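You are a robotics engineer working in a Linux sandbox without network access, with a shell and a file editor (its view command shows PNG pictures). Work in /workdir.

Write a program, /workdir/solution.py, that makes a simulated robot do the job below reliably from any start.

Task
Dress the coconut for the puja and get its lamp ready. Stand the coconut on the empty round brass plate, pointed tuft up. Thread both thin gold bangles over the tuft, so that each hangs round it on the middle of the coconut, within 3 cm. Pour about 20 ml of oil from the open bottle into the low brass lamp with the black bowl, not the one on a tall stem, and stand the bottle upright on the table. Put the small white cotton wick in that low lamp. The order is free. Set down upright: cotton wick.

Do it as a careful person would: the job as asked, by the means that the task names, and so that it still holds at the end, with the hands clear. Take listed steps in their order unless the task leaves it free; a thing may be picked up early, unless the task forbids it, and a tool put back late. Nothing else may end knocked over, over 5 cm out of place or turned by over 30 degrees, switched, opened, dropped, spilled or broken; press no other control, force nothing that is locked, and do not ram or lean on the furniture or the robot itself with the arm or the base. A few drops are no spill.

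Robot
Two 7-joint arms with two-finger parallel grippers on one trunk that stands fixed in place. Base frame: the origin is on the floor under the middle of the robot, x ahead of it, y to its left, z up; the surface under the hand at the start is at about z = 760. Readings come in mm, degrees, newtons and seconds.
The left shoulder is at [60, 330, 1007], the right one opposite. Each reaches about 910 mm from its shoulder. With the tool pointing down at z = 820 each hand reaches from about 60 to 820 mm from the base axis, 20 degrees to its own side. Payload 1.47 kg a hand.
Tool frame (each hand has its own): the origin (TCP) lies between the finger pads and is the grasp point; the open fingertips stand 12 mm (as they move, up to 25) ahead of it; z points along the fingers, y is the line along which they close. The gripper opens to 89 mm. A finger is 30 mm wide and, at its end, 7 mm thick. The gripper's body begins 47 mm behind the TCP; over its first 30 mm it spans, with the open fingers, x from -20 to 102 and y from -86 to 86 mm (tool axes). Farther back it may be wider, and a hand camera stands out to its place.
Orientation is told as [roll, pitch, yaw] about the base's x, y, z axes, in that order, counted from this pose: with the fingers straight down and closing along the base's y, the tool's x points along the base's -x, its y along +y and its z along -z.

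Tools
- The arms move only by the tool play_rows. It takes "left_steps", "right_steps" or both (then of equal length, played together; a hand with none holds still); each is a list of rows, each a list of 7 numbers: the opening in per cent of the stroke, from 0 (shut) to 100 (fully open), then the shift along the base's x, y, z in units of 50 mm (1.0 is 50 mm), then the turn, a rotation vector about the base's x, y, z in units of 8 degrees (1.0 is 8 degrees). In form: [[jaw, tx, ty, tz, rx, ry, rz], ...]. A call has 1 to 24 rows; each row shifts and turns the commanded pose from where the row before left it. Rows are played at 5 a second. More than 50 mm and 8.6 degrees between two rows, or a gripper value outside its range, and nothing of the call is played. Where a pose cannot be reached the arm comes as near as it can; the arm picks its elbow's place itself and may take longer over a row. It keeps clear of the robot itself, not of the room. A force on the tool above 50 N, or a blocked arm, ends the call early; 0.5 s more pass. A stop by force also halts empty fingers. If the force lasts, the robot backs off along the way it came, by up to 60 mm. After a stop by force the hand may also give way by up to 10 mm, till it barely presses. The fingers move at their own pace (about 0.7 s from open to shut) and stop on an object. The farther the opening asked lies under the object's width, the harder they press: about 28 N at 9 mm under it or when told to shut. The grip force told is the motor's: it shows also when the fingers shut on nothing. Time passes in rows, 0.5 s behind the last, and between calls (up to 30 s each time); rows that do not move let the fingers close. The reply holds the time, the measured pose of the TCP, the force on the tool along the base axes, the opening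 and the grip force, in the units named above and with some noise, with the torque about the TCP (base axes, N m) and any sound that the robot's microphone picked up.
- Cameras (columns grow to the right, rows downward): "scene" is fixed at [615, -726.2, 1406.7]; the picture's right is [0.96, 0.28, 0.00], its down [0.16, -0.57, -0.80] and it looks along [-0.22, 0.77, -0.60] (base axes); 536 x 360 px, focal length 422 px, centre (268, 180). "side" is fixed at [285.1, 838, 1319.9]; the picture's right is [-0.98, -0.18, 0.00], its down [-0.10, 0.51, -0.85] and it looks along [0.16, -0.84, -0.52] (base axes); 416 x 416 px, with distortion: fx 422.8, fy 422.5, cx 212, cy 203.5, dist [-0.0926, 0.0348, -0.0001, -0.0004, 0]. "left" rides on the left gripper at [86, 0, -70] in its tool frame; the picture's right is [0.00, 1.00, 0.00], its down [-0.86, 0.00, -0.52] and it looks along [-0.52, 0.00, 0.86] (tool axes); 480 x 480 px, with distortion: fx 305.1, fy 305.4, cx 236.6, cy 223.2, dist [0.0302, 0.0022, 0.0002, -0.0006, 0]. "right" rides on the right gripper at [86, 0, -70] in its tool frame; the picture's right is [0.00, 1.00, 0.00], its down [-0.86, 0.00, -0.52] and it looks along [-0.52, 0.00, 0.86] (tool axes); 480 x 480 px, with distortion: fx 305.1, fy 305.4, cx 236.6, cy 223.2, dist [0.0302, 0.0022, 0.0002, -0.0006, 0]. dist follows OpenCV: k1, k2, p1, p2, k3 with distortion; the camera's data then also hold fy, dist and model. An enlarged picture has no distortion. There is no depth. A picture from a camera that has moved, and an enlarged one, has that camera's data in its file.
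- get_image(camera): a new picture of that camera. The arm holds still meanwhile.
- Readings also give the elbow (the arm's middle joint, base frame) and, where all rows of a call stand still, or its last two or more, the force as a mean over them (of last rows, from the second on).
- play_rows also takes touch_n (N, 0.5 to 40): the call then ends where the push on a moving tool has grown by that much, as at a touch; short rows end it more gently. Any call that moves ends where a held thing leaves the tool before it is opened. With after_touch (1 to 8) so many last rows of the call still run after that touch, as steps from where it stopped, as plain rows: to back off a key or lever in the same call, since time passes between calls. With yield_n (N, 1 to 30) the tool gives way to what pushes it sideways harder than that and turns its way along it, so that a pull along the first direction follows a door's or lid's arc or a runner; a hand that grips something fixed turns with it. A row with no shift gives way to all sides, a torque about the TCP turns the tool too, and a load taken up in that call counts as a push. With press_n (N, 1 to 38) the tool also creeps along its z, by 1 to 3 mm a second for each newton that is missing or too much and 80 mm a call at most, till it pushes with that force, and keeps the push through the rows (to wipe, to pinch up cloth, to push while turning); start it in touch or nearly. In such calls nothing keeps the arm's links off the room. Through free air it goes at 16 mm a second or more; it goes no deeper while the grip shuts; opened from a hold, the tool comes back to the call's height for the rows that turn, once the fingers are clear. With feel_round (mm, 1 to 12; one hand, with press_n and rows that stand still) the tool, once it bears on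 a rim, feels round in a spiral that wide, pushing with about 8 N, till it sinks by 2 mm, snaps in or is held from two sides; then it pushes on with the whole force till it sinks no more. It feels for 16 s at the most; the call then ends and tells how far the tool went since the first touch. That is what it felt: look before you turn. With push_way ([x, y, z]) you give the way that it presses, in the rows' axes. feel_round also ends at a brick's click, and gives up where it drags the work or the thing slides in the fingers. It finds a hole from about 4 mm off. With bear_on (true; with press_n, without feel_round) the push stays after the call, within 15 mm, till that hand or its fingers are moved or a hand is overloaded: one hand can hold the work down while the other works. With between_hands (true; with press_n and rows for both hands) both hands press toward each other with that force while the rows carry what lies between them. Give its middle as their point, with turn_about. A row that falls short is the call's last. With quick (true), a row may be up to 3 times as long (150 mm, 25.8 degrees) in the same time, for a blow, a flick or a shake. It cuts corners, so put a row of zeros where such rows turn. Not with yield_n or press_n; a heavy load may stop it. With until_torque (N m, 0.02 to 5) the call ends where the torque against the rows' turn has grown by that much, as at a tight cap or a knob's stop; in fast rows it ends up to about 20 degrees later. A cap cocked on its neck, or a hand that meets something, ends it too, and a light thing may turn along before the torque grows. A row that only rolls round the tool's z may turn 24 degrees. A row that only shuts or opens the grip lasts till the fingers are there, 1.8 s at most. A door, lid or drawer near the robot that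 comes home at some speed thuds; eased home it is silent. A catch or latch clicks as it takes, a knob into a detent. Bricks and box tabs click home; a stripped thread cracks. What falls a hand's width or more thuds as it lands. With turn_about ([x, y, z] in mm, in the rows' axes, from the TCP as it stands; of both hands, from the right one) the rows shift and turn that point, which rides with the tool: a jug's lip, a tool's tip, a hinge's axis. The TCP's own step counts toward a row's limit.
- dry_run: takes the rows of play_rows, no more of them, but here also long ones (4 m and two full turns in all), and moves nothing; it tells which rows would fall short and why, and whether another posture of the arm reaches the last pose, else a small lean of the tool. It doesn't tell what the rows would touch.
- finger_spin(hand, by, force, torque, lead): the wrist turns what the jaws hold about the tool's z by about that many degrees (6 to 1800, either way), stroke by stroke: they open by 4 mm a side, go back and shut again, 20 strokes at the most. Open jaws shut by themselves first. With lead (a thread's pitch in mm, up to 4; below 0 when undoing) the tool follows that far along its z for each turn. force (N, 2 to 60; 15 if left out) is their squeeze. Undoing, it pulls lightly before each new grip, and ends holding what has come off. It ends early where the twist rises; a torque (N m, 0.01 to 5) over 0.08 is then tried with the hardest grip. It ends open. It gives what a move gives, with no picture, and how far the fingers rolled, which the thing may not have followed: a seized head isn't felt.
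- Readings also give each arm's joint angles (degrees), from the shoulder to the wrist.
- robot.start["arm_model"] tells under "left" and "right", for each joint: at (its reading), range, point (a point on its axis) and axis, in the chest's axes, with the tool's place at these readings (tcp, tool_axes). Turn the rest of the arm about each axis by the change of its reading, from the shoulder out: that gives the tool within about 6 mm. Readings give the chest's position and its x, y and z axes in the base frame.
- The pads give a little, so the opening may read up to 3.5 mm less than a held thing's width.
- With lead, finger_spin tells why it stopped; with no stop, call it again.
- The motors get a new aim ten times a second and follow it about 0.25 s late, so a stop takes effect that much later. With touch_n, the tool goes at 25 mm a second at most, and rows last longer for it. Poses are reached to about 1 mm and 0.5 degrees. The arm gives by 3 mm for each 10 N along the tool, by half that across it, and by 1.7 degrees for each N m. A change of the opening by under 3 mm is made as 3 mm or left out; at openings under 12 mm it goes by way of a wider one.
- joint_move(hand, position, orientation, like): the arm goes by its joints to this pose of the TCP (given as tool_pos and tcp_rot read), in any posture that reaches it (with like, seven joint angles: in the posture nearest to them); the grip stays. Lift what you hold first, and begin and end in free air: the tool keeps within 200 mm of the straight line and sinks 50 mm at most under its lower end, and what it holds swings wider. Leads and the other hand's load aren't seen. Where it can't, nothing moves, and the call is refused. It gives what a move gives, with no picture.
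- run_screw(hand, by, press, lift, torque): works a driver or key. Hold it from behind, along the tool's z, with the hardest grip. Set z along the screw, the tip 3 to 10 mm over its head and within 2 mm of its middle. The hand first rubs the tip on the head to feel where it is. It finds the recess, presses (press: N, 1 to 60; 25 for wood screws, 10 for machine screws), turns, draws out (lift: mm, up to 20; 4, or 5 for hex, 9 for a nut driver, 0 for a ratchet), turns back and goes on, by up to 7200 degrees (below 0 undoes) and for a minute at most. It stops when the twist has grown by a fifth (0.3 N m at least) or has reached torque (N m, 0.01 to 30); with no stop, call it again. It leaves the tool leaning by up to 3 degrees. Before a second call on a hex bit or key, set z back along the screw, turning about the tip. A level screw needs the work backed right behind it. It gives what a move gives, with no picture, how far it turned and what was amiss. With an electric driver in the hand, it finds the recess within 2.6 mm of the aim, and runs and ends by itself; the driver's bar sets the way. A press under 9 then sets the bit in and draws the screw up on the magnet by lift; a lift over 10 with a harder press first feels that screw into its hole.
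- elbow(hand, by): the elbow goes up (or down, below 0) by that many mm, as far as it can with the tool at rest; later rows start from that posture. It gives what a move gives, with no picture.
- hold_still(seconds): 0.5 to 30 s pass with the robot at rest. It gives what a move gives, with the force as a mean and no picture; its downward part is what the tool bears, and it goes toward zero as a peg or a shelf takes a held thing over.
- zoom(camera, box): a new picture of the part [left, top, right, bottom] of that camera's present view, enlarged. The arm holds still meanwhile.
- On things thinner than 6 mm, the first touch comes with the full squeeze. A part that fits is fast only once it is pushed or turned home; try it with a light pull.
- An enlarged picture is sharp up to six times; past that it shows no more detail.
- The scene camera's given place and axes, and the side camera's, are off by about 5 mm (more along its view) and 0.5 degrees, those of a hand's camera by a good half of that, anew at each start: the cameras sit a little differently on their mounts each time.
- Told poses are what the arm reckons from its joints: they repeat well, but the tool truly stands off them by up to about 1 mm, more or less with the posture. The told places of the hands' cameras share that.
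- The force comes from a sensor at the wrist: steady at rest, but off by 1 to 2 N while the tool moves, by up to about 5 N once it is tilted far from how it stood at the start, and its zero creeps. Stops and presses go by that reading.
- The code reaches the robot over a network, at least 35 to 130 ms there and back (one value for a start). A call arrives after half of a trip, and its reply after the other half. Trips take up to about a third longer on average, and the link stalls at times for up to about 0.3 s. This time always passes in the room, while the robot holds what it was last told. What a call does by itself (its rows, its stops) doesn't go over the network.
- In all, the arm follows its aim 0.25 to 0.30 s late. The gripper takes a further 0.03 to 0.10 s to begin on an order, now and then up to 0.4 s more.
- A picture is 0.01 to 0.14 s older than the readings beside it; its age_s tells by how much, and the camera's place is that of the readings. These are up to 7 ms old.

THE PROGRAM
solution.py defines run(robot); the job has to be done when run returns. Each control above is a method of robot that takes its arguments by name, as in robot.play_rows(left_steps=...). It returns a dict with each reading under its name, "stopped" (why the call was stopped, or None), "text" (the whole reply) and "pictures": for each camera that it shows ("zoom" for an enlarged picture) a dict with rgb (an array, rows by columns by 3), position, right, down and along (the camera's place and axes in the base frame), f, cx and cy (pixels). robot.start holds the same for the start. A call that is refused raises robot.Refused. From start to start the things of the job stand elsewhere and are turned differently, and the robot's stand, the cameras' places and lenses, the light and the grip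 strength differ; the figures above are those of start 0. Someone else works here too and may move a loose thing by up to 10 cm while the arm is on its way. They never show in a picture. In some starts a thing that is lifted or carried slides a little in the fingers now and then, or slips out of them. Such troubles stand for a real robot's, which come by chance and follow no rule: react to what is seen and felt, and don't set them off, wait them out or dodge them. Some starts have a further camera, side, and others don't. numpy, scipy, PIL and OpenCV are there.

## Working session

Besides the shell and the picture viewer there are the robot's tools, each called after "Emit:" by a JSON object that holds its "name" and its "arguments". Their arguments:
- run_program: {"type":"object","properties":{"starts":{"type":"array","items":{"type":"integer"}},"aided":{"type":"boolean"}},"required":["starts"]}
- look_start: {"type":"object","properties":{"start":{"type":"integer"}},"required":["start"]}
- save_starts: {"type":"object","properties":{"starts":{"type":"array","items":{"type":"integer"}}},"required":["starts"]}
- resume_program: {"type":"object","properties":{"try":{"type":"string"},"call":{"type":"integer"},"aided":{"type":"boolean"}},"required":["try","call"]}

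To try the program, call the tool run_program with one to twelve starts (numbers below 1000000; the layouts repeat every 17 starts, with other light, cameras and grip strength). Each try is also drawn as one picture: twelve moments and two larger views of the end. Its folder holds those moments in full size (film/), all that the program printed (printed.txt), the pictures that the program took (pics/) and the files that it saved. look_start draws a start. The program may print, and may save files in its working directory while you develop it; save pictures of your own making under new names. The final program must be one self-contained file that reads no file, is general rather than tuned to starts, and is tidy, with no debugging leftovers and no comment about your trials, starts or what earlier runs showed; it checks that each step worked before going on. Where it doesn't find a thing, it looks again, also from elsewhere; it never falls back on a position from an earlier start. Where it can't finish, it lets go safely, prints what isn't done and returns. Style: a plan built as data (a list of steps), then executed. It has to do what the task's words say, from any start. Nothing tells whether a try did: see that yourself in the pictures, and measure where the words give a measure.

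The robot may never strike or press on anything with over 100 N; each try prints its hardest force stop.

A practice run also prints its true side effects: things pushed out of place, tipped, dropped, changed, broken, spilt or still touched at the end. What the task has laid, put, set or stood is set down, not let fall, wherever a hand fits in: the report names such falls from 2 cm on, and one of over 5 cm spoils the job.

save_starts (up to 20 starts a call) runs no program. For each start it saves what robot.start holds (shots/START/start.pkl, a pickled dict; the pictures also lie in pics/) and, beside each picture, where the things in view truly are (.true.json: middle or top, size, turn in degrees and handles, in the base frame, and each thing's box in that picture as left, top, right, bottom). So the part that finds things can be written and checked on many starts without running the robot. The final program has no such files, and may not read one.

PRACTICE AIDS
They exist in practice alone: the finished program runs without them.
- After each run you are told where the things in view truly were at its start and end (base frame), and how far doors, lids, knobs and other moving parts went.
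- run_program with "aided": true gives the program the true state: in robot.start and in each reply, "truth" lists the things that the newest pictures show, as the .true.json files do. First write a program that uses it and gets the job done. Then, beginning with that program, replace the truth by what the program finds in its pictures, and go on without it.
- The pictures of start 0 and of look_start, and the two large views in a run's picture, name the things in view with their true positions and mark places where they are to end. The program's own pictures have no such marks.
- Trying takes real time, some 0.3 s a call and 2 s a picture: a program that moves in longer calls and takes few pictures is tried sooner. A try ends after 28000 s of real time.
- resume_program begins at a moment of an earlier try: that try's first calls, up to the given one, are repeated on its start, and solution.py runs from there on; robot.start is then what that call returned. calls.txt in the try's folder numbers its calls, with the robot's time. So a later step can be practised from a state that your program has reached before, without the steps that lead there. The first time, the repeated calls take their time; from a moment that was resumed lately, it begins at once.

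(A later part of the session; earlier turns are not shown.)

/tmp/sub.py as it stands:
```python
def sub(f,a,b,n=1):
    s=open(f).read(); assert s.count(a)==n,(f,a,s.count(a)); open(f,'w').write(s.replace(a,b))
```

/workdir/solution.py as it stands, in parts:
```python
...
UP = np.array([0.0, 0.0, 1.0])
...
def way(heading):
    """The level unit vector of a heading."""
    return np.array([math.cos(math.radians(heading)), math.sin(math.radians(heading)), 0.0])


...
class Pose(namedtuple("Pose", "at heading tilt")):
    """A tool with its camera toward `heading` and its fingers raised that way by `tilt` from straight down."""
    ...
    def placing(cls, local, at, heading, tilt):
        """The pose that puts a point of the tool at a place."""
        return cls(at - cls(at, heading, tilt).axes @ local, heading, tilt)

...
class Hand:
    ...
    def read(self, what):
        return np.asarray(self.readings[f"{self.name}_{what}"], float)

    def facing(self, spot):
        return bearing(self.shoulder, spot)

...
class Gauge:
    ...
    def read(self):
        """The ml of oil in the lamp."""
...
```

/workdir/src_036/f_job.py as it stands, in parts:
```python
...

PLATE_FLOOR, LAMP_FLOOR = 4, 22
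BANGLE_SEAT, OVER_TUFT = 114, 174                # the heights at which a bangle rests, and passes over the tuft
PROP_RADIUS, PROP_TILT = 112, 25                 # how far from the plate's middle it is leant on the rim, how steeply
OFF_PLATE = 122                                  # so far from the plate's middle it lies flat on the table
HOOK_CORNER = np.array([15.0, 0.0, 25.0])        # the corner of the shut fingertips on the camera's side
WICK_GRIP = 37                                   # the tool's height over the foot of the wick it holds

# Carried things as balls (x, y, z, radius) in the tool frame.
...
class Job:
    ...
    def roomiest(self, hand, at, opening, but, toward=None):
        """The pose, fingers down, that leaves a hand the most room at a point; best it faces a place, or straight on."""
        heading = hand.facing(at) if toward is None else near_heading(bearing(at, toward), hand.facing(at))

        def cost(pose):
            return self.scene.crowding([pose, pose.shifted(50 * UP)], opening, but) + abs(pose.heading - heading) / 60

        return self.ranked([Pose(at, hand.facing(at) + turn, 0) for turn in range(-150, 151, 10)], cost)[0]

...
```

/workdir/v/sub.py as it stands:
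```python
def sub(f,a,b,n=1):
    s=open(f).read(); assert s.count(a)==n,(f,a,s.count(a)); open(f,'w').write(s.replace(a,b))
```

```bash
cd /workdir; sed -n 330,660p src/f_job.py; cat src/g_run.py
```

```text
    def upright_coconut(self, hand):
        """Where the coconut stands: seen from above, its fibres must run out from its axis like spokes."""
        view = self.from_above(hand, self.scene["coconut"])
        coconut = self.confirm(view, "coconut", 35)
        radius = np.arange(17, 27, 0.5)
        spokes = np.array([way(turn) for turn in range(360)])
        height = np.interp(radius, [12, 30], [140, 114])
        husk = view.sample(view.green, coconut + radius[:, None, None] * spokes + height[:, None, None] * UP)
        across, along = (np.median(np.abs(np.diff(husk, axis=axis))) for axis in (1, 0))
        dbg('spokes', across / along)
        if across < 1.3 * along:
            self.roll_coconut_up(hand, coconut + BELLY * UP, view)
            raise Setback("the coconut had tipped over, and was rolled back up")
        return coconut

    def find_tuft(self, hand, middle, from_above):
        """The heading toward which the coconut leans, by how much, and how far its tuft ends from its middle."""
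        views = [from_above]
        for turn in (-110, 110):
            camera = middle + 140 * way(hand.facing(middle) + turn) + 340 * UP
            self.body.travel({hand: Pose.placing(CAMERA, camera, hand.facing(middle), 28)})
            views.append(self.body.look_closely(hand, middle + 20 * UP, 135))
        lengths, headings, leans = range(94, 113, 2), range(0, 360, 2), range(10, 123, 2)
        axes = np.array([[slant(heading, lean) for lean in leans] for heading in headings])
        score = np.array([sum(view.tuft_fit(middle + length * axes, axes) for view in views) for length in lengths])
        best = np.unravel_index(score.argmax(), score.shape)
        dbg('tuft', round(float(score.max()), 2), lengths[best[0]], headings[best[1]], leans[best[2]])
        ensure(score.max() > 0.6, "the coconut is not upright, and its tuft is not to be seen")
        return headings[best[1]], leans[best[2]], lengths[best[0]]

    def roll_coconut_up(self, hand, middle, from_above):
        """Pinch the end of the tuft and lead it along the arc on which the coconut rolls back onto its foot."""
        body = self.body
        heading, lean, length = self.find_tuft(hand, middle, from_above)
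        turn = np.clip(near_heading(heading - hand.facing(middle), 0), -150, 150)

        def pinching(share, steepest):
            angle = lean + share * (4 - lean)
            pinch = (middle - BELLY * math.radians(lean - angle) * way(heading)
                     + (length + share * (TUFT - length) - 18) * slant(heading, angle))
            tilt = np.clip(90 - angle, -12, steepest)   # a pinch square to the tuft holds best
            return Pose.placing(TUFT_PINCH, above(pinch, max(pinch[2], TABLE + 13)), hand.facing(middle) + turn, tilt)

        for steepest in (65, 45, 25, 0) if lean > 70 else (0,):
            arc = [pinching(share, steepest) for share in (0, *eased(12 + lean // 3))]
            if body.reaches({hand: [arc[0].at_height(HIGH), *arc[::4], arc[-1].at_height(HIGH)]}):
                break
        dbg('steepest', steepest, turn)
        body.grip(hand, 60)
        body.travel({hand: arc[0].shifted(40 * UP)})
        body.move({hand: arc[0]}, speed=8, touch_n=4)
        try:
            body.grip(hand, 12)   # a tuft that is squeezed out of this pinch is pushed along by it instead
            dbg('pinch', hand.read('width'), hand.read('grasp_force'))
            body.follow({hand: arc})
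            dbg('rolled', hand.read('width'), hand.read('grasp_force'), hand.read('wrist_force'))
        finally:
            body.grip(hand, 60)

    def coconut_and_plate(self):
        self.survey("coconut", "plate")
        hand = self.body.nearest(self.scene["coconut"])
        plate = self.inspect(hand, "plate")
        return self.upright_coconut(hand), plate

    def stand_coconut(self):
        body = self.body
        coconut, plate = self.coconut_and_plate()
        if apart(coconut, plate) < CENTRED:
            return
        self.withdraw()
        for hand in body.hands:
            body.unfold(hand, Pose(np.array([480.0, 200 * hand.side, 1080]), -90 * hand.side, CRADLE_TILT),
                        CRADLE_POSTURE)
        axis = self.plan_cradle(coconut, plate + PLATE_FLOOR * UP)
        if axis is None:
            self.nudge_coconut(coconut, plate)
            raise Setback("only one hand reached the coconut, and has slid it nearer")
        self.sink_beside_coconut(self.cradle(coconut, axis, CRADLE_WIDE))
        coconut = np.mean([self.confirm(body.look(hand), "coconut", slack)   # each hand sees it a little too far off
                           for hand, slack in zip(body.hands, (24, 36))], axis=0)
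        foot = coconut + (PLATE_FLOOR * UP if apart(coconut, plate) < 60 else 0)
        body.move(self.cradle(foot, axis, CRADLE_WIDE), speed=10, touch_n=5)
        try:
            self.carry_coconut(foot, axis)
        finally:
            self.let_go_of_coconut(body.hands)
        ensure(apart(*self.coconut_and_plate()) < CENTRED, "the coconut is not on the middle of the plate")

    def carry_coconut(self, foot, axis):
        """Take the coconut between the open hands, carry it low to the plate and let the plate take its weight."""
        body, radius = self.body, CRADLE_NEAR
        empty = body.forces(0.5)

        def bearing_on_hands():
            """The squeeze between the hands and the weight that they carry."""
            pushes = {hand: hand.read("wrist_force") - empty[hand] for hand in body.hands}
            dbg('cradle', radius, [(hand.read('tool_pos'), p.round(1)) for hand, p in pushes.items()])
            return (sum(hand.side * push @ way(axis) for hand, push in pushes.items()) / 2,
                    -sum(push[2] for push in pushes.values()))

        body.move(self.cradle(foot, axis, radius), speed=6)
        while bearing_on_hands()[0] < CRADLE_FORCE:
            radius -= 1.5
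            ensure(radius > 12, "the hands did not close on the coconut")
            body.move(self.cradle(foot, axis, radius), speed=2)
        lift, resting = 36, foot
        try:
            body.move(self.cradle(foot + lift * UP, axis, radius), speed=7)
            ensure(bearing_on_hands()[1] > 3, "the coconut did not lift")
            for _ in range(3):
                plate = self.scene["plate"]
                body.move(self.cradle(plate + lift * UP, axis, radius), speed=18)
                ensure(bearing_on_hands()[1] > 3, "the coconut slipped from the hands")
                if self.plate_under_hands():
                    resting = self.scene["plate"] + PLATE_FLOOR * UP
                    break
            ensure(resting is not foot, "lost sight of the plate")
        finally:
            height = 16
            body.move(self.cradle(above(resting, foot[2] + lift), axis, radius), speed=18)
            body.move(self.cradle(resting + height * UP, axis, radius), speed=6)
            while bearing_on_hands()[1] > 0.8 and height > -12:
                height -= 2
                body.move(self.cradle(resting + height * UP, axis, radius), speed=2)

    def plate_under_hands(self):
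        """Whether the plate, mostly hidden by the coconut, is still in its place; if not, notes where it is."""
        known = self.scene["plate"]
        found = [seen for hand in self.body.hands
                 for seen in self.body.look(hand).find(MARKS["plate"]._replace(least=0.1), known, 115, 1.0)[:1]]
        dbg('plate under', known, found)
        if not found:
            return False
        seen = max(found, key=lambda seen: seen.score)
        if apart(seen.at, known) < 12:
            return True
        self.scene.note("plate", seen.at)
        return False

    # ------------------------------------------------ the bangles

    def take_bangle(self, hand):
        """Grip the bangle across its width, with the fingertips on the table."""
        body = self.body
        spot = above(self.scene["bangle"], TABLE + fingertips(STROKE))
        pose = self.roomiest(hand, spot, STROKE, ["bangle"], toward=self.scene["plate"])
        bangle = self.close_in(hand, "bangle", pose)
        body.move({hand: pose._replace(at=above(bangle, pose.at[2] + 16))}, speed=15)
        ensure(body.feel_down(hand, 24) and hand.pose.at[2] < pose.at[2] + 7, "the fingers did not reach the table")
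        dbg('table', hand.pose.at)
        # The fingertips advance as they close; the hand gives way so that they just brush the table.
        for rise, opening in ((4, 78), (2.2, 0)):
            body.play({hand: [hand.pose.shifted(rise * UP)]})
            body.grip(hand, opening)
        ensure(self.holds_bangle(hand), "the fingers did not close on the bangle")
        self.scene.things["bangle"].pop(0)

    @staticmethod
    def holds_bangle(hand):
        return 62 < hand.read("width") < 72

    def regrip_bangle(self, hand, plate):
        """The very fingertips hold the bangle poorly: lean it on the plate's rim, where they reach well under it."""
        body, scene, pick = self.body, self.scene, hand.pose

        def leaning(heading):
            return Pose.placing(17.3 * UP, plate + 16.5 * UP - PROP_RADIUS * way(heading), heading, PROP_TILT)

        def cost(pose):
            room = scene.room(pose.at - 20 * way(pose.heading))
            return (2 * scene.crowding([pose.shifted(-8 * UP)], 78, ["plate"], LOADS["bangle"]) + strain(hand, pose) / 2
                    + np.interp(room, [10, 30, 45], [100, 10, 0]) + apart(pose.at, pick.at) / 10)

        lean = self.ranked([leaning(hand.facing(plate) + turn) for turn in range(-110, 111, 5)], cost)[0]
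        dbg('lean', hand.name, lean, round(cost(lean), 1), pick)
        self.carry_low(hand, lean, "bangle")
        body.move({hand: lean}, speed=8)
        body.grip(hand, 78)
        body.move({hand: lean.shifted(6 * way(lean.heading) - 3 * UP)})
        body.feel_down(hand, 14)
        dbg('rim', hand.pose.at - lean.at)
        body.play({hand: [hand.pose.shifted(2.5 * UP)]})
        body.grip(hand, 0)
        dbg('regrip', hand.read('width'), dbg_rel(self, hand, 'bangle'))
        ensure(self.holds_bangle(hand), "the fingers did not close on the leaning bangle")

    def hang_bangle(self, hand, coconut):
        """Bring the held bangle over the tuft and lower it to a touch; if that fails, lay it back."""
        body, pick = self.body, hand.pose
        over = min((Pose.placing(12 * UP, coconut + (OVER_TUFT + 0.6 * tilt) * UP, hand.facing(coconut), tilt)
                    for tilt in (0, 8, 16)), key=lambda pose: strain(hand, pose) + 2 * pose.tilt)
        try:
            body.move({hand: pick.shifted(12 * UP)}, speed=6)
            body.move({hand: hand.pose.at_height(over.at[2] + 6)}, speed=25)
            body.move({hand: over}, speed=30)
            self.confirm(body.look(hand), "coconut", 22, MARKS["coconut"]._replace(least=0.2))
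            dbg('over', hand.read('width'), dbg_rel(self, hand, 'bangle'))
            ensure(self.holds_bangle(hand), "the bangle slipped from the fingers")
            body.move({hand: hand.pose.shifted((BANGLE_SEAT + 26 - OVER_TUFT) * UP)}, speed=12)
            ensure(body.feel_down(hand, 42 + 0.6 * over.tilt, force=2), "the bangle did not meet the coconut")
            dbg('seat', hand.pose.at, dbg_rel(self, hand, 'bangle'))
        except Setback:
            if self.holds_bangle(hand):
                body.travel({hand: pick.shifted(25 * UP)})
                body.feel_down(hand, 28)
            if apart(hand.pose.at, over.at) > 10:   # one that slips right over the tuft may well hang there
                raise

    def clear_plate(self):
        """Draw a bangle that has fallen on the plate's rim outward, toward the table."""
        body = self.body
        view = self.from_above(body.nearest(self.scene["plate"]), self.scene["plate"])
        plate = self.confirm(view, "plate", 40)
        stray = view.leaning_bangle(plate)
        if not stray:
            return
        outward, radius = stray
        if radius < BALANCE:   # partly under the coconut: hook it with the shut fingertips, just over the rim
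            corner = plate + (radius + 22) * way(outward) + 19.5 * UP
            opening, start = 0, Pose.placing(HOOK_CORNER, corner, outward, -20)
        else:                  # grip it across its width, just outside the rim
            opening, start = STROKE, Pose(plate + max(radius, 103) * way(outward) + 24 * UP, outward, 0)
        hand = min(body.hands, key=lambda hand: strain(hand, start.at_height(HIGH))
                   + (near_heading(outward - hand.facing(plate), 0) / 25) ** 2)
        start = start._replace(heading=near_heading(outward, hand.facing(plate)))
        end = min((start.shifted(start.axes @ (38, aside, 0)) for aside in (0, -15, 15, -30, 30)),
                  key=lambda end: round(self.scene.crowding([end], opening, ["plate", "bangle", "coconut"]) / 8))
        dbg('hook', hand.name, stray, start, self.scene.crowding([start, end], opening, ["plate", "bangle"]))
        body.grip(hand, opening)
        body.travel({hand: start.shifted(25 * UP)})
        body.move({hand: start}, speed=6, touch_n=3)
        body.grip(hand, 0)
        body.play({hand: [start.toward(end, share) for share in eased(14)]}, touch_n=4)
        body.grip(hand, opening)

    def bangles_on_table(self):
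        return [bangle for bangle in self.scene.things["bangle"] if apart(bangle, self.scene["plate"]) >= OFF_PLATE]

    def thread_bangle(self, count):
        """Hang one more bangle round the tuft, which makes `count` of them."""
        self.survey("coconut", "plate")
        if not self.bangles_on_table():
            self.clear_plate()
            self.survey("coconut", "bangle")
        self.scene.things["bangle"].sort(key=lambda bangle: apart(bangle, self.scene["plate"]) < OFF_PLATE)
        hand = self.body.nearest(self.scene["bangle"])
        plate, coconut = self.inspect(hand, "plate"), self.upright_coconut(hand)
        try:
            self.take_bangle(hand)
            self.regrip_bangle(hand, plate)
            self.hang_bangle(hand, coconut)
        finally:
            self.body.grip(hand, STROKE)
        view = self.from_above(hand, coconut)
        hung = view.find(HUNG_BANGLE, coconut, 10, sizes=NEAR_SIZES)
        dbg('hung', hung)
        ensure(hung, "the bangle is not round the tuft")
        self.survey("coconut")
        loose = len(self.bangles_on_table()) + bool(view.leaning_bangle(plate))
        ensure(loose <= BANGLES - count, "the bangle has fallen beside the coconut")

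    # ------------------------------------------------ the wick

    def wick_in_lamp(self, hand):
        """Whether the wick is in the lamp; seen from above, it must show no stem beside its bulb."""
        lamp = self.scene["lamp"]
        self.body.travel({hand: Pose.placing(CAMERA, lamp + 320 * UP, hand.facing(lamp), 22)})
        floor = lamp + LAMP_FLOOR * UP
        view = self.body.look_closely(hand, floor, 55)
        found = view.find(OILED_WICK, floor, 22)
        if found:
            grid = level_grid(found[0].at + 8 * UP, 20, 0.5)
            radius = np.linalg.norm(grid - grid[40, 40], axis=-1)
            cotton = binary_erosion(view.sample(view.colours["grey"], grid) > 0.5, iterations=3)
            stem = cotton[(radius > 11) & (radius < 18)].sum() * 0.25
            dbg('wick', found[0], 'stem', stem)
            ensure(stem < 5, "the wick lies in the lamp")
        return bool(found)

    def carry_wick(self, hand, foot, onto=None):
        """Take the wick by its stem and stand it at `foot`, which is on the thing `onto` or on the table."""
        body = self.body
        body.grip(hand, 32)
        pick = self.roomiest(hand, self.scene["wick"] + WICK_GRIP * UP, 32, ["wick"])
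        pick = pick._replace(at=self.close_in(hand, "wick", pick) + WICK_GRIP * UP)
        body.move({hand: pick}, speed=8, touch_n=4)
        width = body.grip(hand, 0)
        dbg('wick width', width)
        goal = self.roomiest(hand, foot + WICK_GRIP * UP, 20, ["wick", onto])
        try:
            ensure(1.0 < width < 7, "the fingers did not close on the wick")
            self.carry_low(hand, goal, "wick")
            if onto:
                place = self.confirm(body.look(hand), onto, 16, MARKS[onto]._replace(least=0.2))
                goal = goal._replace(at=above(place, goal.at[2]))
            ensure(hand.read("width") > 1.0, "the wick slipped from the fingers")
        except Setback:
            goal = pick
            if hand.read("width") > 1.0:
                self.carry_low(hand, goal, "wick")
            raise
        finally:
            if hand.read("width") > 1.0:
                body.move({hand: goal.shifted(12 * UP)}, speed=12)
                body.feel_down(hand, 16, speed=1, force=1.5)
                dbg('wick down', hand.pose.at, goal.at)
            body.grip(hand, 20)
            body.move({hand: hand.pose.shifted(30 * UP)}, speed=8)

    def place_wick(self):
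        self.survey("lamp")
        if not self.scene.things["wick"]:
            if self.wick_in_lamp(self.body.nearest(self.scene["lamp"])):
                return
            self.survey("wick", "lamp")
        hand = self.body.nearest(self.scene["lamp"])
        if apart(hand.shoulder, self.scene["wick"]) > 650:
            spot = self.scene.bare_spot(self.body.hands, self.scene["wick"], self.scene["lamp"])
            self.carry_wick(self.body.other(hand), spot)
            self.survey("wick", "lamp")
        lamp = self.inspect(hand, "lamp")
        self.carry_wick(hand, lamp + LAMP_FLOOR * UP, "lamp")
        ensure(self.wick_in_lamp(hand), "the wick is not in the lamp")


# ---------------------------------------------------------------- the plan

Step = namedtuple("Step", "name action arguments tries")
PLAN = [
    Step("pour the oil and stand the bottle back", Job.pour_oil, {"ml": 20.0}, 5),
    Step("stand the coconut on the plate", Job.stand_coconut, {}, 8),
    Step("thread the first bangle", Job.thread_bangle, {"count": 1}, 10),
    Step("thread the second bangle", Job.thread_bangle, {"count": 2}, 10),
    Step("stand the wick in the lamp", Job.place_wick, {}, 8),
    Step("see that the coconut is still on the plate", Job.stand_coconut, {}, 3),
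    Step("see that the bottle still stands", Job.see_bottle, {}, 1),
    Step("take the hands clear", Job.withdraw, {}, 3),
]


def execute(robot, job, step):
    """Tries a step until it goes through; returns whether it did."""
    for job.setbacks in range(step.tries):
        try:
            step.action(job, **step.arguments)
            return True
        except (Setback, robot.Refused) as trouble:
            print(f"{step.name}: {trouble}")
            dbg('SETBACK', step.name, trouble)
            job.untangle()
    return False


def run(robot):
    robot = dbg_start(robot)  # dbg
    job = Job(robot)
    undone = [step.name for step in PLAN if not execute(robot, job, step)]
    print("Not done: " + "; ".join(undone) if undone else "All steps are done.")
```

```bash
cd /workdir; cat src/a_head.py src/c_move.py src/d_scene.py
```

```text
"""Dress the coconut for the puja and get its lamp ready.

Lengths are in mm, angles in degrees and forces in N, all in the base frame.
The things are found with the two hand cameras; PLAN, at the end, lists the steps.
"""
import math
from collections import namedtuple
from contextlib import suppress

import cv2
import numpy as np
from scipy.ndimage import binary_erosion, binary_fill_holes
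from scipy.spatial.transform import Rotation

TABLE = 760.0
UP = np.array([0.0, 0.0, 1.0])


class Setback(Exception):
    """A step did not go as planned; it is begun anew from a fresh look."""


def ensure(condition, trouble):
    if not condition:
        raise Setback(trouble)


def way(heading):
    """The level unit vector of a heading."""
    return np.array([math.cos(math.radians(heading)), math.sin(math.radians(heading)), 0.0])


def slant(heading, lean):
    """The unit vector that leans from the vertical toward a heading."""
    return math.sin(math.radians(lean)) * way(heading) + math.cos(math.radians(lean)) * UP


def bearing(start, end):
    return math.degrees(math.atan2(end[1] - start[1], end[0] - start[0]))


def near_heading(heading, other):
    """The same heading, told within half a turn of another."""
    return heading + 360 * round((other - heading) / 360)


def apart(a, b):
    """The distance of two points as seen from above."""
    return math.hypot(a[0] - b[0], a[1] - b[1])


def above(spot, z):
    return np.array([spot[0], spot[1], z], float)


def ramp(value, zero, one):
    return np.clip((value - zero) / (one - zero), 0.0, 1.0)


# ---------------------------------------------------------------- moving

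CAMERA = np.array([86.0, 0.0, -70.0])   # a hand's camera, in its tool frame
CAMERA_LEAN = 31                        # the tilt at which that camera looks straight down
STROKE = 89.0                           # the widest opening
HIGH = TABLE + 205                      # a tool at this height passes over all the things
ELBOW_ROOM = 380                        # how far to the side an idle hand keeps from a working one
SHOULDERS = {"left": np.array([60.0, 330.0, 1007.0]), "right": np.array([60.0, -330.0, 1007.0])}


class Pose(namedtuple("Pose", "at heading tilt")):
    """A tool with its camera toward `heading` and its fingers raised that way by `tilt` from straight down."""

    @classmethod
    def placing(cls, local, at, heading, tilt):
        """The pose that puts a point of the tool at a place."""
        return cls(at - cls(at, heading, tilt).axes @ local, heading, tilt)

    @property
    def axes(self):
        cos, sin = math.cos(math.radians(self.tilt)), math.sin(math.radians(self.tilt))
        x, z = cos * way(self.heading) + sin * UP, sin * way(self.heading) - cos * UP
        return np.column_stack([x, way(self.heading - 90), z])

    def shifted(self, shift):
        return self._replace(at=self.at + shift)

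    def at_height(self, z):
        return self._replace(at=above(self.at, z))

    def toward(self, other, share):
        return Pose(*(a + (b - a) * share for a, b in zip(self, other)))


def fingertips(opening):
    """How far the fingertips stand ahead of the tool's centre."""
    return float(np.interp(opening, [27, 49, 62, 71, 80, 89], [25, 23.1, 20.5, 18.6, 15.6, 12]))


def eased(count):
    """Shares of a way that starts and ends gently."""
    return (1 - np.cos(np.linspace(0, math.pi, count + 1)[1:])) / 2


class Hand:
    """One arm: its readings and the pose that it was last sent to."""

    def __init__(self, name, readings):
        self.name, self.readings = name, readings
        self.shoulder = SHOULDERS[name]
        self.side = 1 if name == "left" else -1
        self.opening = STROKE
        self.picture = None   # the latest of its camera
        self.take_stand()

    def read(self, what):
        return np.asarray(self.readings[f"{self.name}_{what}"], float)

    def facing(self, spot):
        return bearing(self.shoulder, spot)

    def misses(self, pose):
        return np.linalg.norm(self.read("tool_pos") - pose.at)

    def take_stand(self):
        """Go on from where the tool is; the last joint tells how far round it has wound."""
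        at = self.read("tool_pos")
        self.axes = Rotation.from_euler("xyz", self.read("tcp_rot"), degrees=True).as_matrix() * [-1, 1, -1]
        heading = bearing((0, 0), self.axes[:, 1]) + 90
        tilt = math.degrees(math.atan2(self.axes[:, 2] @ way(heading), -self.axes[2, 2]))
        wound = self.facing(at) + self.side * self.read("joint angles")[6]
        self.pose = Pose(at, near_heading(heading, wound), tilt)

    def rows(self, path):
        rows, at, axes = [], self.pose.at, self.axes
        for pose in path:
            turn = Rotation.from_matrix(pose.axes @ axes.T).as_rotvec(degrees=True)
            rows.append([100 * self.opening / STROKE, *((pose.at - at) / 50).tolist(), *(turn / 8).tolist()])
            at, axes = pose.at, pose.axes
        return rows


class Body:
    """The robot's controls, in terms of poses."""

    def __init__(self, robot):
        self.robot = robot
        self.readings = dict(robot.start)
        self.hands = [Hand(name, self.readings) for name in ("left", "right")]

    def other(self, hand):
        return self.hands[hand is self.hands[0]]

    def nearest(self, spot):
        return min(self.hands, key=lambda hand: apart(hand.shoulder, spot))

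    def play(self, paths, **options):
        """Take hands along paths of equal length; returns why that ended early, if it did."""
        for first in range(0, len(next(iter(paths.values()))), 24):
            parts = {hand: path[first:first + 24] for hand, path in paths.items()}
            reply = self.robot.play_rows(**{f"{hand.name}_steps": hand.rows(part) for hand, part in parts.items()},
                                         **options)
            self.readings.update(reply)
            stopped = reply["stopped"]
            if "out of reach" in reply["text"] and any(hand.misses(part[-1]) > 6 for hand, part in parts.items()):
                stopped = stopped or "a pose is out of reach"
            for hand, part in parts.items():
                hand.pose, hand.axes = part[-1], part[-1].axes
                if stopped:
                    hand.take_stand()
            if stopped:
                return stopped
        return None

    def follow(self, paths, **options):
        stopped = self.play(paths, **options)
        ensure(not stopped, stopped)

    def move(self, goals, speed=45, spin=7.5, **options):
        """Take hands straight to their goals, by at most `speed` mm and `spin` degrees a row."""
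        span = max(max(np.linalg.norm(goal.at - hand.pose.at) / speed,
                       math.hypot(goal.heading - hand.pose.heading, goal.tilt - hand.pose.tilt) / spin)
                   for hand, goal in goals.items())
        shares = eased(max(1, math.ceil(span * math.pi / 2)))
        self.follow({hand: [hand.pose.toward(goal, share) for share in shares] for hand, goal in goals.items()},
                    **options)

    def travel(self, goals, **options):
        """Like move, but up and over all the things; an idle hand makes way."""
        if len(goals) == 1:
            (hand, goal), = goals.items()
            idle = self.other(hand)
            lacking = ELBOW_ROOM - idle.side * (idle.pose.at[1] - goal.at[1])
            if lacking > 0:
                goals = {hand: goal, idle: idle.pose.shifted(lacking * way(90 * idle.side))}
        low = {hand: hand.pose.at_height(HIGH) for hand in goals if hand.pose.at[2] < HIGH - 1}
        if low:
            self.move(low, speed=30)
        self.move({hand: goal.at_height(max(HIGH, goal.at[2])) for hand, goal in goals.items()}, **options)
        for hand in goals:
            if hand.misses(hand.pose) > 2.5:
                hand.take_stand()
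        if any(np.linalg.norm(goal.at - hand.pose.at) > 1 for hand, goal in goals.items()):
            self.move(goals, speed=25)

    def unfold(self, hand, pose, posture):
        """Go by the joints to a pose high in the air, so that the arm is in a known posture."""
        turn = Rotation.from_matrix(pose.axes * [-1, 1, -1]).as_euler("xyz", degrees=True)
        with suppress(self.robot.Refused):
            self.readings.update(self.robot.joint_move(hand=hand.name, position=pose.at.tolist(),
                                                       orientation=turn.tolist(), like=posture))
            hand.take_stand()
            dbg('unfolded', hand.name, hand.pose, hand.read('joint angles'), self.readings['t'], self.readings['stopped'])

    def feel_down(self, hand, depth, speed=1.5, force=2.5):
        """Lower a hand by up to `depth`; returns whether it touched something on the way."""
        start, count = hand.pose, max(1, math.ceil(depth / speed))
        path = [start.shifted(-UP * depth * (row + 1) / count) for row in range(count)]
        stopped = self.play({hand: path}, touch_n=force)
        ensure(not stopped or "as much as was asked" in stopped, stopped)
        return bool(stopped)

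    def grip(self, hand, opening):
        """Set the fingers; returns the opening that they come to."""
        hand.opening = opening
        self.play({hand: [hand.pose]})
        return float(hand.read("width"))

    def forces(self, seconds):
        """The mean force on each tool while the robot stands still."""
        self.readings.update(self.robot.hold_still(seconds=seconds))
        return {hand: hand.read("mean force") for hand in self.hands}

    def reaches(self, paths):
        reply = self.robot.dry_run(**{f"{hand.name}_steps": hand.rows(path) for hand, path in paths.items()})
        dbg('dry', {k: v for k, v in reply.items() if 'short' in k})
        return not any("would fall short" in key for key in reply)

    def look(self, hand):
        hand.picture = self.robot.get_image(camera=hand.name)["pictures"][hand.name]
        return View(hand.picture)

    def look_closely(self, hand, spot, radius):
        """An enlarged view of what lies round a point."""
        x, y, z = hand.pose.axes.T @ (spot - hand.pose.at) - CAMERA
        cos, sin = math.cos(math.radians(CAMERA_LEAN)), math.sin(math.radians(CAMERA_LEAN))
        down, depth = -cos * x - sin * z, cos * z - sin * x
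        picture = hand.picture
        size = min(np.shape(picture["rgb"])[:2])
        half = min(picture["f"] * radius / depth, size / 2 - 1)
        u, v = np.clip([picture["cx"] + picture["f"] * y / depth, picture["cy"] + picture["f"] * down / depth],
                       half, size - half)
        box = [float(edge) for edge in (u - half, v - half, u + half, v + half)]
        return View(self.robot.zoom(camera=hand.name, box=box)["pictures"]["zoom"])


# ---------------------------------------------------------------- the table and the room on it

# Each thing as stacked cylinders (radius, height), to keep the hands clear of it.
SHAPES = {
    "plate": [(90, 18)],
    "lamp": [(47, 43), (9, 52)],
    "bottle": [(26, 110), (16, 149)],
    "coconut": [(54, 80), (44, 104), (27, 128), (13, 161)],
    "bangle": [(35, 6)],
    "wick": [(9, 29)],
}
BANGLES = 2
WORK_AREA = (np.array([540.0, 0.0, TABLE]), (250, 650))   # its middle and half its size
CELL = 5.0


def hand_balls(opening):
    """Balls (x, y, z, radius) in the tool frame that fill the hand and the wrist."""
    tip, pad = fingertips(opening), opening / 2
    link = np.interp(opening, [30, STROKE], [56, 76]), np.interp(opening, [30, STROKE], [-47, -70])
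    paired = [(11, pad + 4, tip - 4, 5), (-11, pad + 4, tip - 4, 5), (0, pad + 4, tip - 25, 14),
              (0, pad + 7, tip - 45, 15), (0, *link, 12), (3, 28, -75, 28), (0, 22, -120, 36), (45, 55, -247, 78)]
    single = [(3, 0, -75, 28), (-42, 0, -101, 25), (93, 0, -83, 21), (60, 0, -108, 12),
              (0, 0, -170, 50), (0, 0, -245, 60)]
    return np.array(paired + [(x, -y, z, radius) for x, y, z, radius in paired] + single, float)


def bulky(mask):
    """What is left of a map of cells without its pinholes and its small patches."""
    for change, size in ((cv2.MORPH_CLOSE, 3), (cv2.MORPH_OPEN, 15)):
        disc = cv2.getStructuringElement(cv2.MORPH_ELLIPSE, (size, size))
        mask = cv2.morphologyEx(mask.astype(np.uint8), change, disc)
    return mask > 0


def distances(mask):
    """How far each cell is from the nearest one outside the mask."""
    return CELL * cv2.distanceTransform(mask.astype(np.uint8), cv2.DIST_L2, 5)


def overlap(kind, place, other_kind, other_place):
    """Whether two things could not both stand at these places."""
    room = SHAPES[kind][0][0] + SHAPES[other_kind][0][0] - 25
    return apart(place, other_place) < room and {kind, other_kind} != {"coconut", "plate"}


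class Scene:
    """Where the things stand, where the table is bare and where the other things are: low dishes, the tall red box."""

    def __init__(self):
        self.things = {kind: [] for kind in MARKS}
        self.cells = level_grid(*WORK_AREA, CELL)
        self.bare = self.clutter = None

    def __getitem__(self, kind):
        return self.things[kind][0]

    def survey(self, views):
        """Map the table from views of all of it; returns the kinds of things that they show."""
        def anywhere(*names):
            return np.max([view.sample(view.colours[name], self.cells) for view in views for name in names], 0) > 0.5

        x, y = self.cells[:, 0, 0], self.cells[0, :, 1]
        wood = anywhere("wood")
        edge = x[np.argmax(wood[:, np.abs(y) < 500].mean(1) > 0.4)]
        shown = []
        for kind, mark in MARKS.items():
            sightings = [seen for view in views for seen in view.find(mark, *WORK_AREA, step=1.5)]
            dbg(kind, [(round(s.score, 2), s.at[:2].round().tolist()) for s in sightings])
            places = []
            for seen in sorted(sightings, key=lambda seen: -seen.score):
                if (seen.at[0] > edge and len(places) < (BANGLES if kind == "bangle" else 1)
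                        and not any(overlap(kind, seen.at, *other) for other in shown)):
                    places.append(seen.at)
                    shown.append((kind, seen.at))
            if places or kind in ("bangle", "wick"):
                self.things[kind] = places
        other = ~anywhere("flat", "brass", "husk") & (self.cells[..., 0] > edge)
        for plate in self.things["plate"]:
            other &= np.linalg.norm(self.cells - plate, axis=-1) > 90
        tall = other & (anywhere("red") | ~anywhere("flat", "solid"))
        self.clutter = [(height, distances(~bulky(mask))) for height, mask in ((35, other), (115, tall))]
        for bangle in self.things["bangle"]:
            wood |= np.linalg.norm(self.cells - bangle, axis=-1) < 48
        self.bare = distances(np.pad(wood, 1))[1:-1, 1:-1]
        dbg('edge', edge)
        return {kind for kind, _ in shown}

    def note(self, kind, place):
        """Correct the place of the thing of this kind that was known to be nearest."""
        others = sorted(self.things[kind], key=lambda known: apart(known, place))[1:]
        self.things[kind] = [place] + others

    def cell(self, points):
        """The rows and the columns of the map in which points lie."""
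        cell = np.round((points - self.cells[0, 0])[..., :2] / CELL).astype(int)
        return tuple(np.clip(cell, 0, np.subtract(self.bare.shape, 1)).T)

    def room(self, place):
        """How far round a place the table is bare."""
        return self.bare[self.cell(place)]

    def bare_spot(self, hands, near, toward):
        """A bare place with room round it that these hands reach, near one place and on the way toward another."""
        def distance(place):
            return np.linalg.norm(self.cells[..., :2] - place[:2], axis=-1)

        cost = distance(near) + 0.5 * distance(toward) + np.interp(self.bare, [0, 55, 95], [2300, 100, 0])
        for hand in hands:
            cost += 10 * np.maximum(distance(hand.shoulder) - 590, 0)
        for place in self.things["coconut"] + self.things["bottle"] + self.things["lamp"]:
            cost += 10 * np.maximum(160 - distance(place), 0)
        return self.cells[np.unravel_index(cost.argmin(), cost.shape)]

    def crowding(self, poses, opening, but=(), load=()):
        """By how many mm a hand at these poses, with the balls of its load, comes too near to things."""
        balls = np.vstack([hand_balls(opening), np.reshape(load, (-1, 4))])
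        centres = np.concatenate([pose.at + balls[:, :3] @ pose.axes.T for pose in poses])
        radii = np.tile(balls[:, 3], len(poses))
        blocks = [(free[self.cell(centres)], TABLE + height) for height, free in self.clutter]
        blocks += [(np.linalg.norm(centres[:, :2] - place[:2], axis=1) - radius, place[2] + height)
                   for kind, places in self.things.items() if kind not in but
                   for place in places for radius, height in SHAPES[kind]]
        gap = 15.0
        for aside, top in blocks:
            over = centres[:, 2] - top
            outside = np.hypot(np.maximum(aside, 0), np.maximum(over, 0))
            gap = min(gap, np.min(outside + np.minimum(np.maximum(aside, over), 0) - radii))
        return 15.0 - gap


def strain(hand, pose):
    """By how many mm a pose takes the wrist out of the range where the arm works well."""
    reach = np.linalg.norm(pose.at - 247 * pose.axes[:, 2] - hand.shoulder)
    return max(0.0, 350 - reach, reach - 640)
```

```bash
cd /workdir
python3 - <<'E'
import sys; sys.path.insert(0,'v')
from sub import sub
f='src/f_job.py'
sub(f,'''        """The pose, fingers down, that leaves a hand the most room at a point; best it faces a place, or straight on."""''','''        """The pose, fingers down, that leaves a hand the most room at a point; if it can, it faces a given place."""''')
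sub(f,'''PROP_RADIUS, PROP_TILT = 112, 25                 # how far from the plate's middle it is leant on the rim, how steeply
''','''PROP_RADIUS, PROP_HEIGHT, PROP_TILT = 112, 16.5, 25   # its middle and its slope as it leans on the plate's rim
''')
sub(f,'''            return Pose.placing(17.3 * UP, plate + 16.5 * UP - PROP_RADIUS * way(heading), heading, PROP_TILT)''','''            middle = plate + PROP_HEIGHT * UP - PROP_RADIUS * way(heading)
            return Pose.placing(BANGLE_AT_TIPS, middle, heading, PROP_TILT)''')
sub(f,'''        over = min((Pose.placing(12 * UP, coconut + (OVER_TUFT + 0.6 * tilt) * UP, hand.facing(coconut), tilt)
''','''        over = min((Pose.placing(BANGLE_DEEP, coconut + (OVER_TUFT + 0.6 * tilt) * UP, hand.facing(coconut), tilt)
''')
sub(f,'''PLATE_FLOOR, LAMP_FLOOR = 4, 22
BANGLE_SEAT, OVER_TUFT = 114, 174                # the heights at which a bangle rests, and passes over the tuft
PROP_RADIUS, PROP_HEIGHT, PROP_TILT = 112, 16.5, 25   # its middle and its slope as it leans on the plate's rim
OFF_PLATE = 122                                  # so far from the plate's middle it lies flat on the table
''','''PLATE_FLOOR, LAMP_FLOOR = 4, 22
BANGLE_SEAT, OVER_TUFT = 114, 174                # the heights at which a bangle rests, and passes over the tuft
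BANGLE_AT_TIPS, BANGLE_DEEP = 17.3 * UP, 12 * UP  # its middle in the tool frame, as first taken and as taken anew
PROP_RADIUS, PROP_HEIGHT = 112, 16.5             # its middle, from the plate's, as it leans on the plate's rim
PROP_TILT = 25                                   # its slope there
OFF_PLATE = 122                                  # so far from the plate's middle it lies flat on the table
''')
sub(f,'''BANGLE_AT_TIPS, BANGLE_DEEP = 17.3 * UP, 12 * UP  # its middle in the tool frame, as first taken and as taken anew
''','''HELD_AT_TIPS, HELD_DEEP = 17.3 * UP, 12.0 * UP   # its middle in the tool frame, as first taken and as taken anew
''')
sub(f,'Pose.placing(BANGLE_AT_TIPS','Pose.placing(HELD_AT_TIPS')
sub(f,'Pose.placing(BANGLE_DEEP','Pose.placing(HELD_DEEP')
E
python3 build.py final; awk 'length>120' solution.py; grep -c dbg solution.py; python3 -c "import solution; print(len(open('solution.py').read().splitlines()))"; cp solution.py final_037.py
```

```text
1227 lines
0
1227
```

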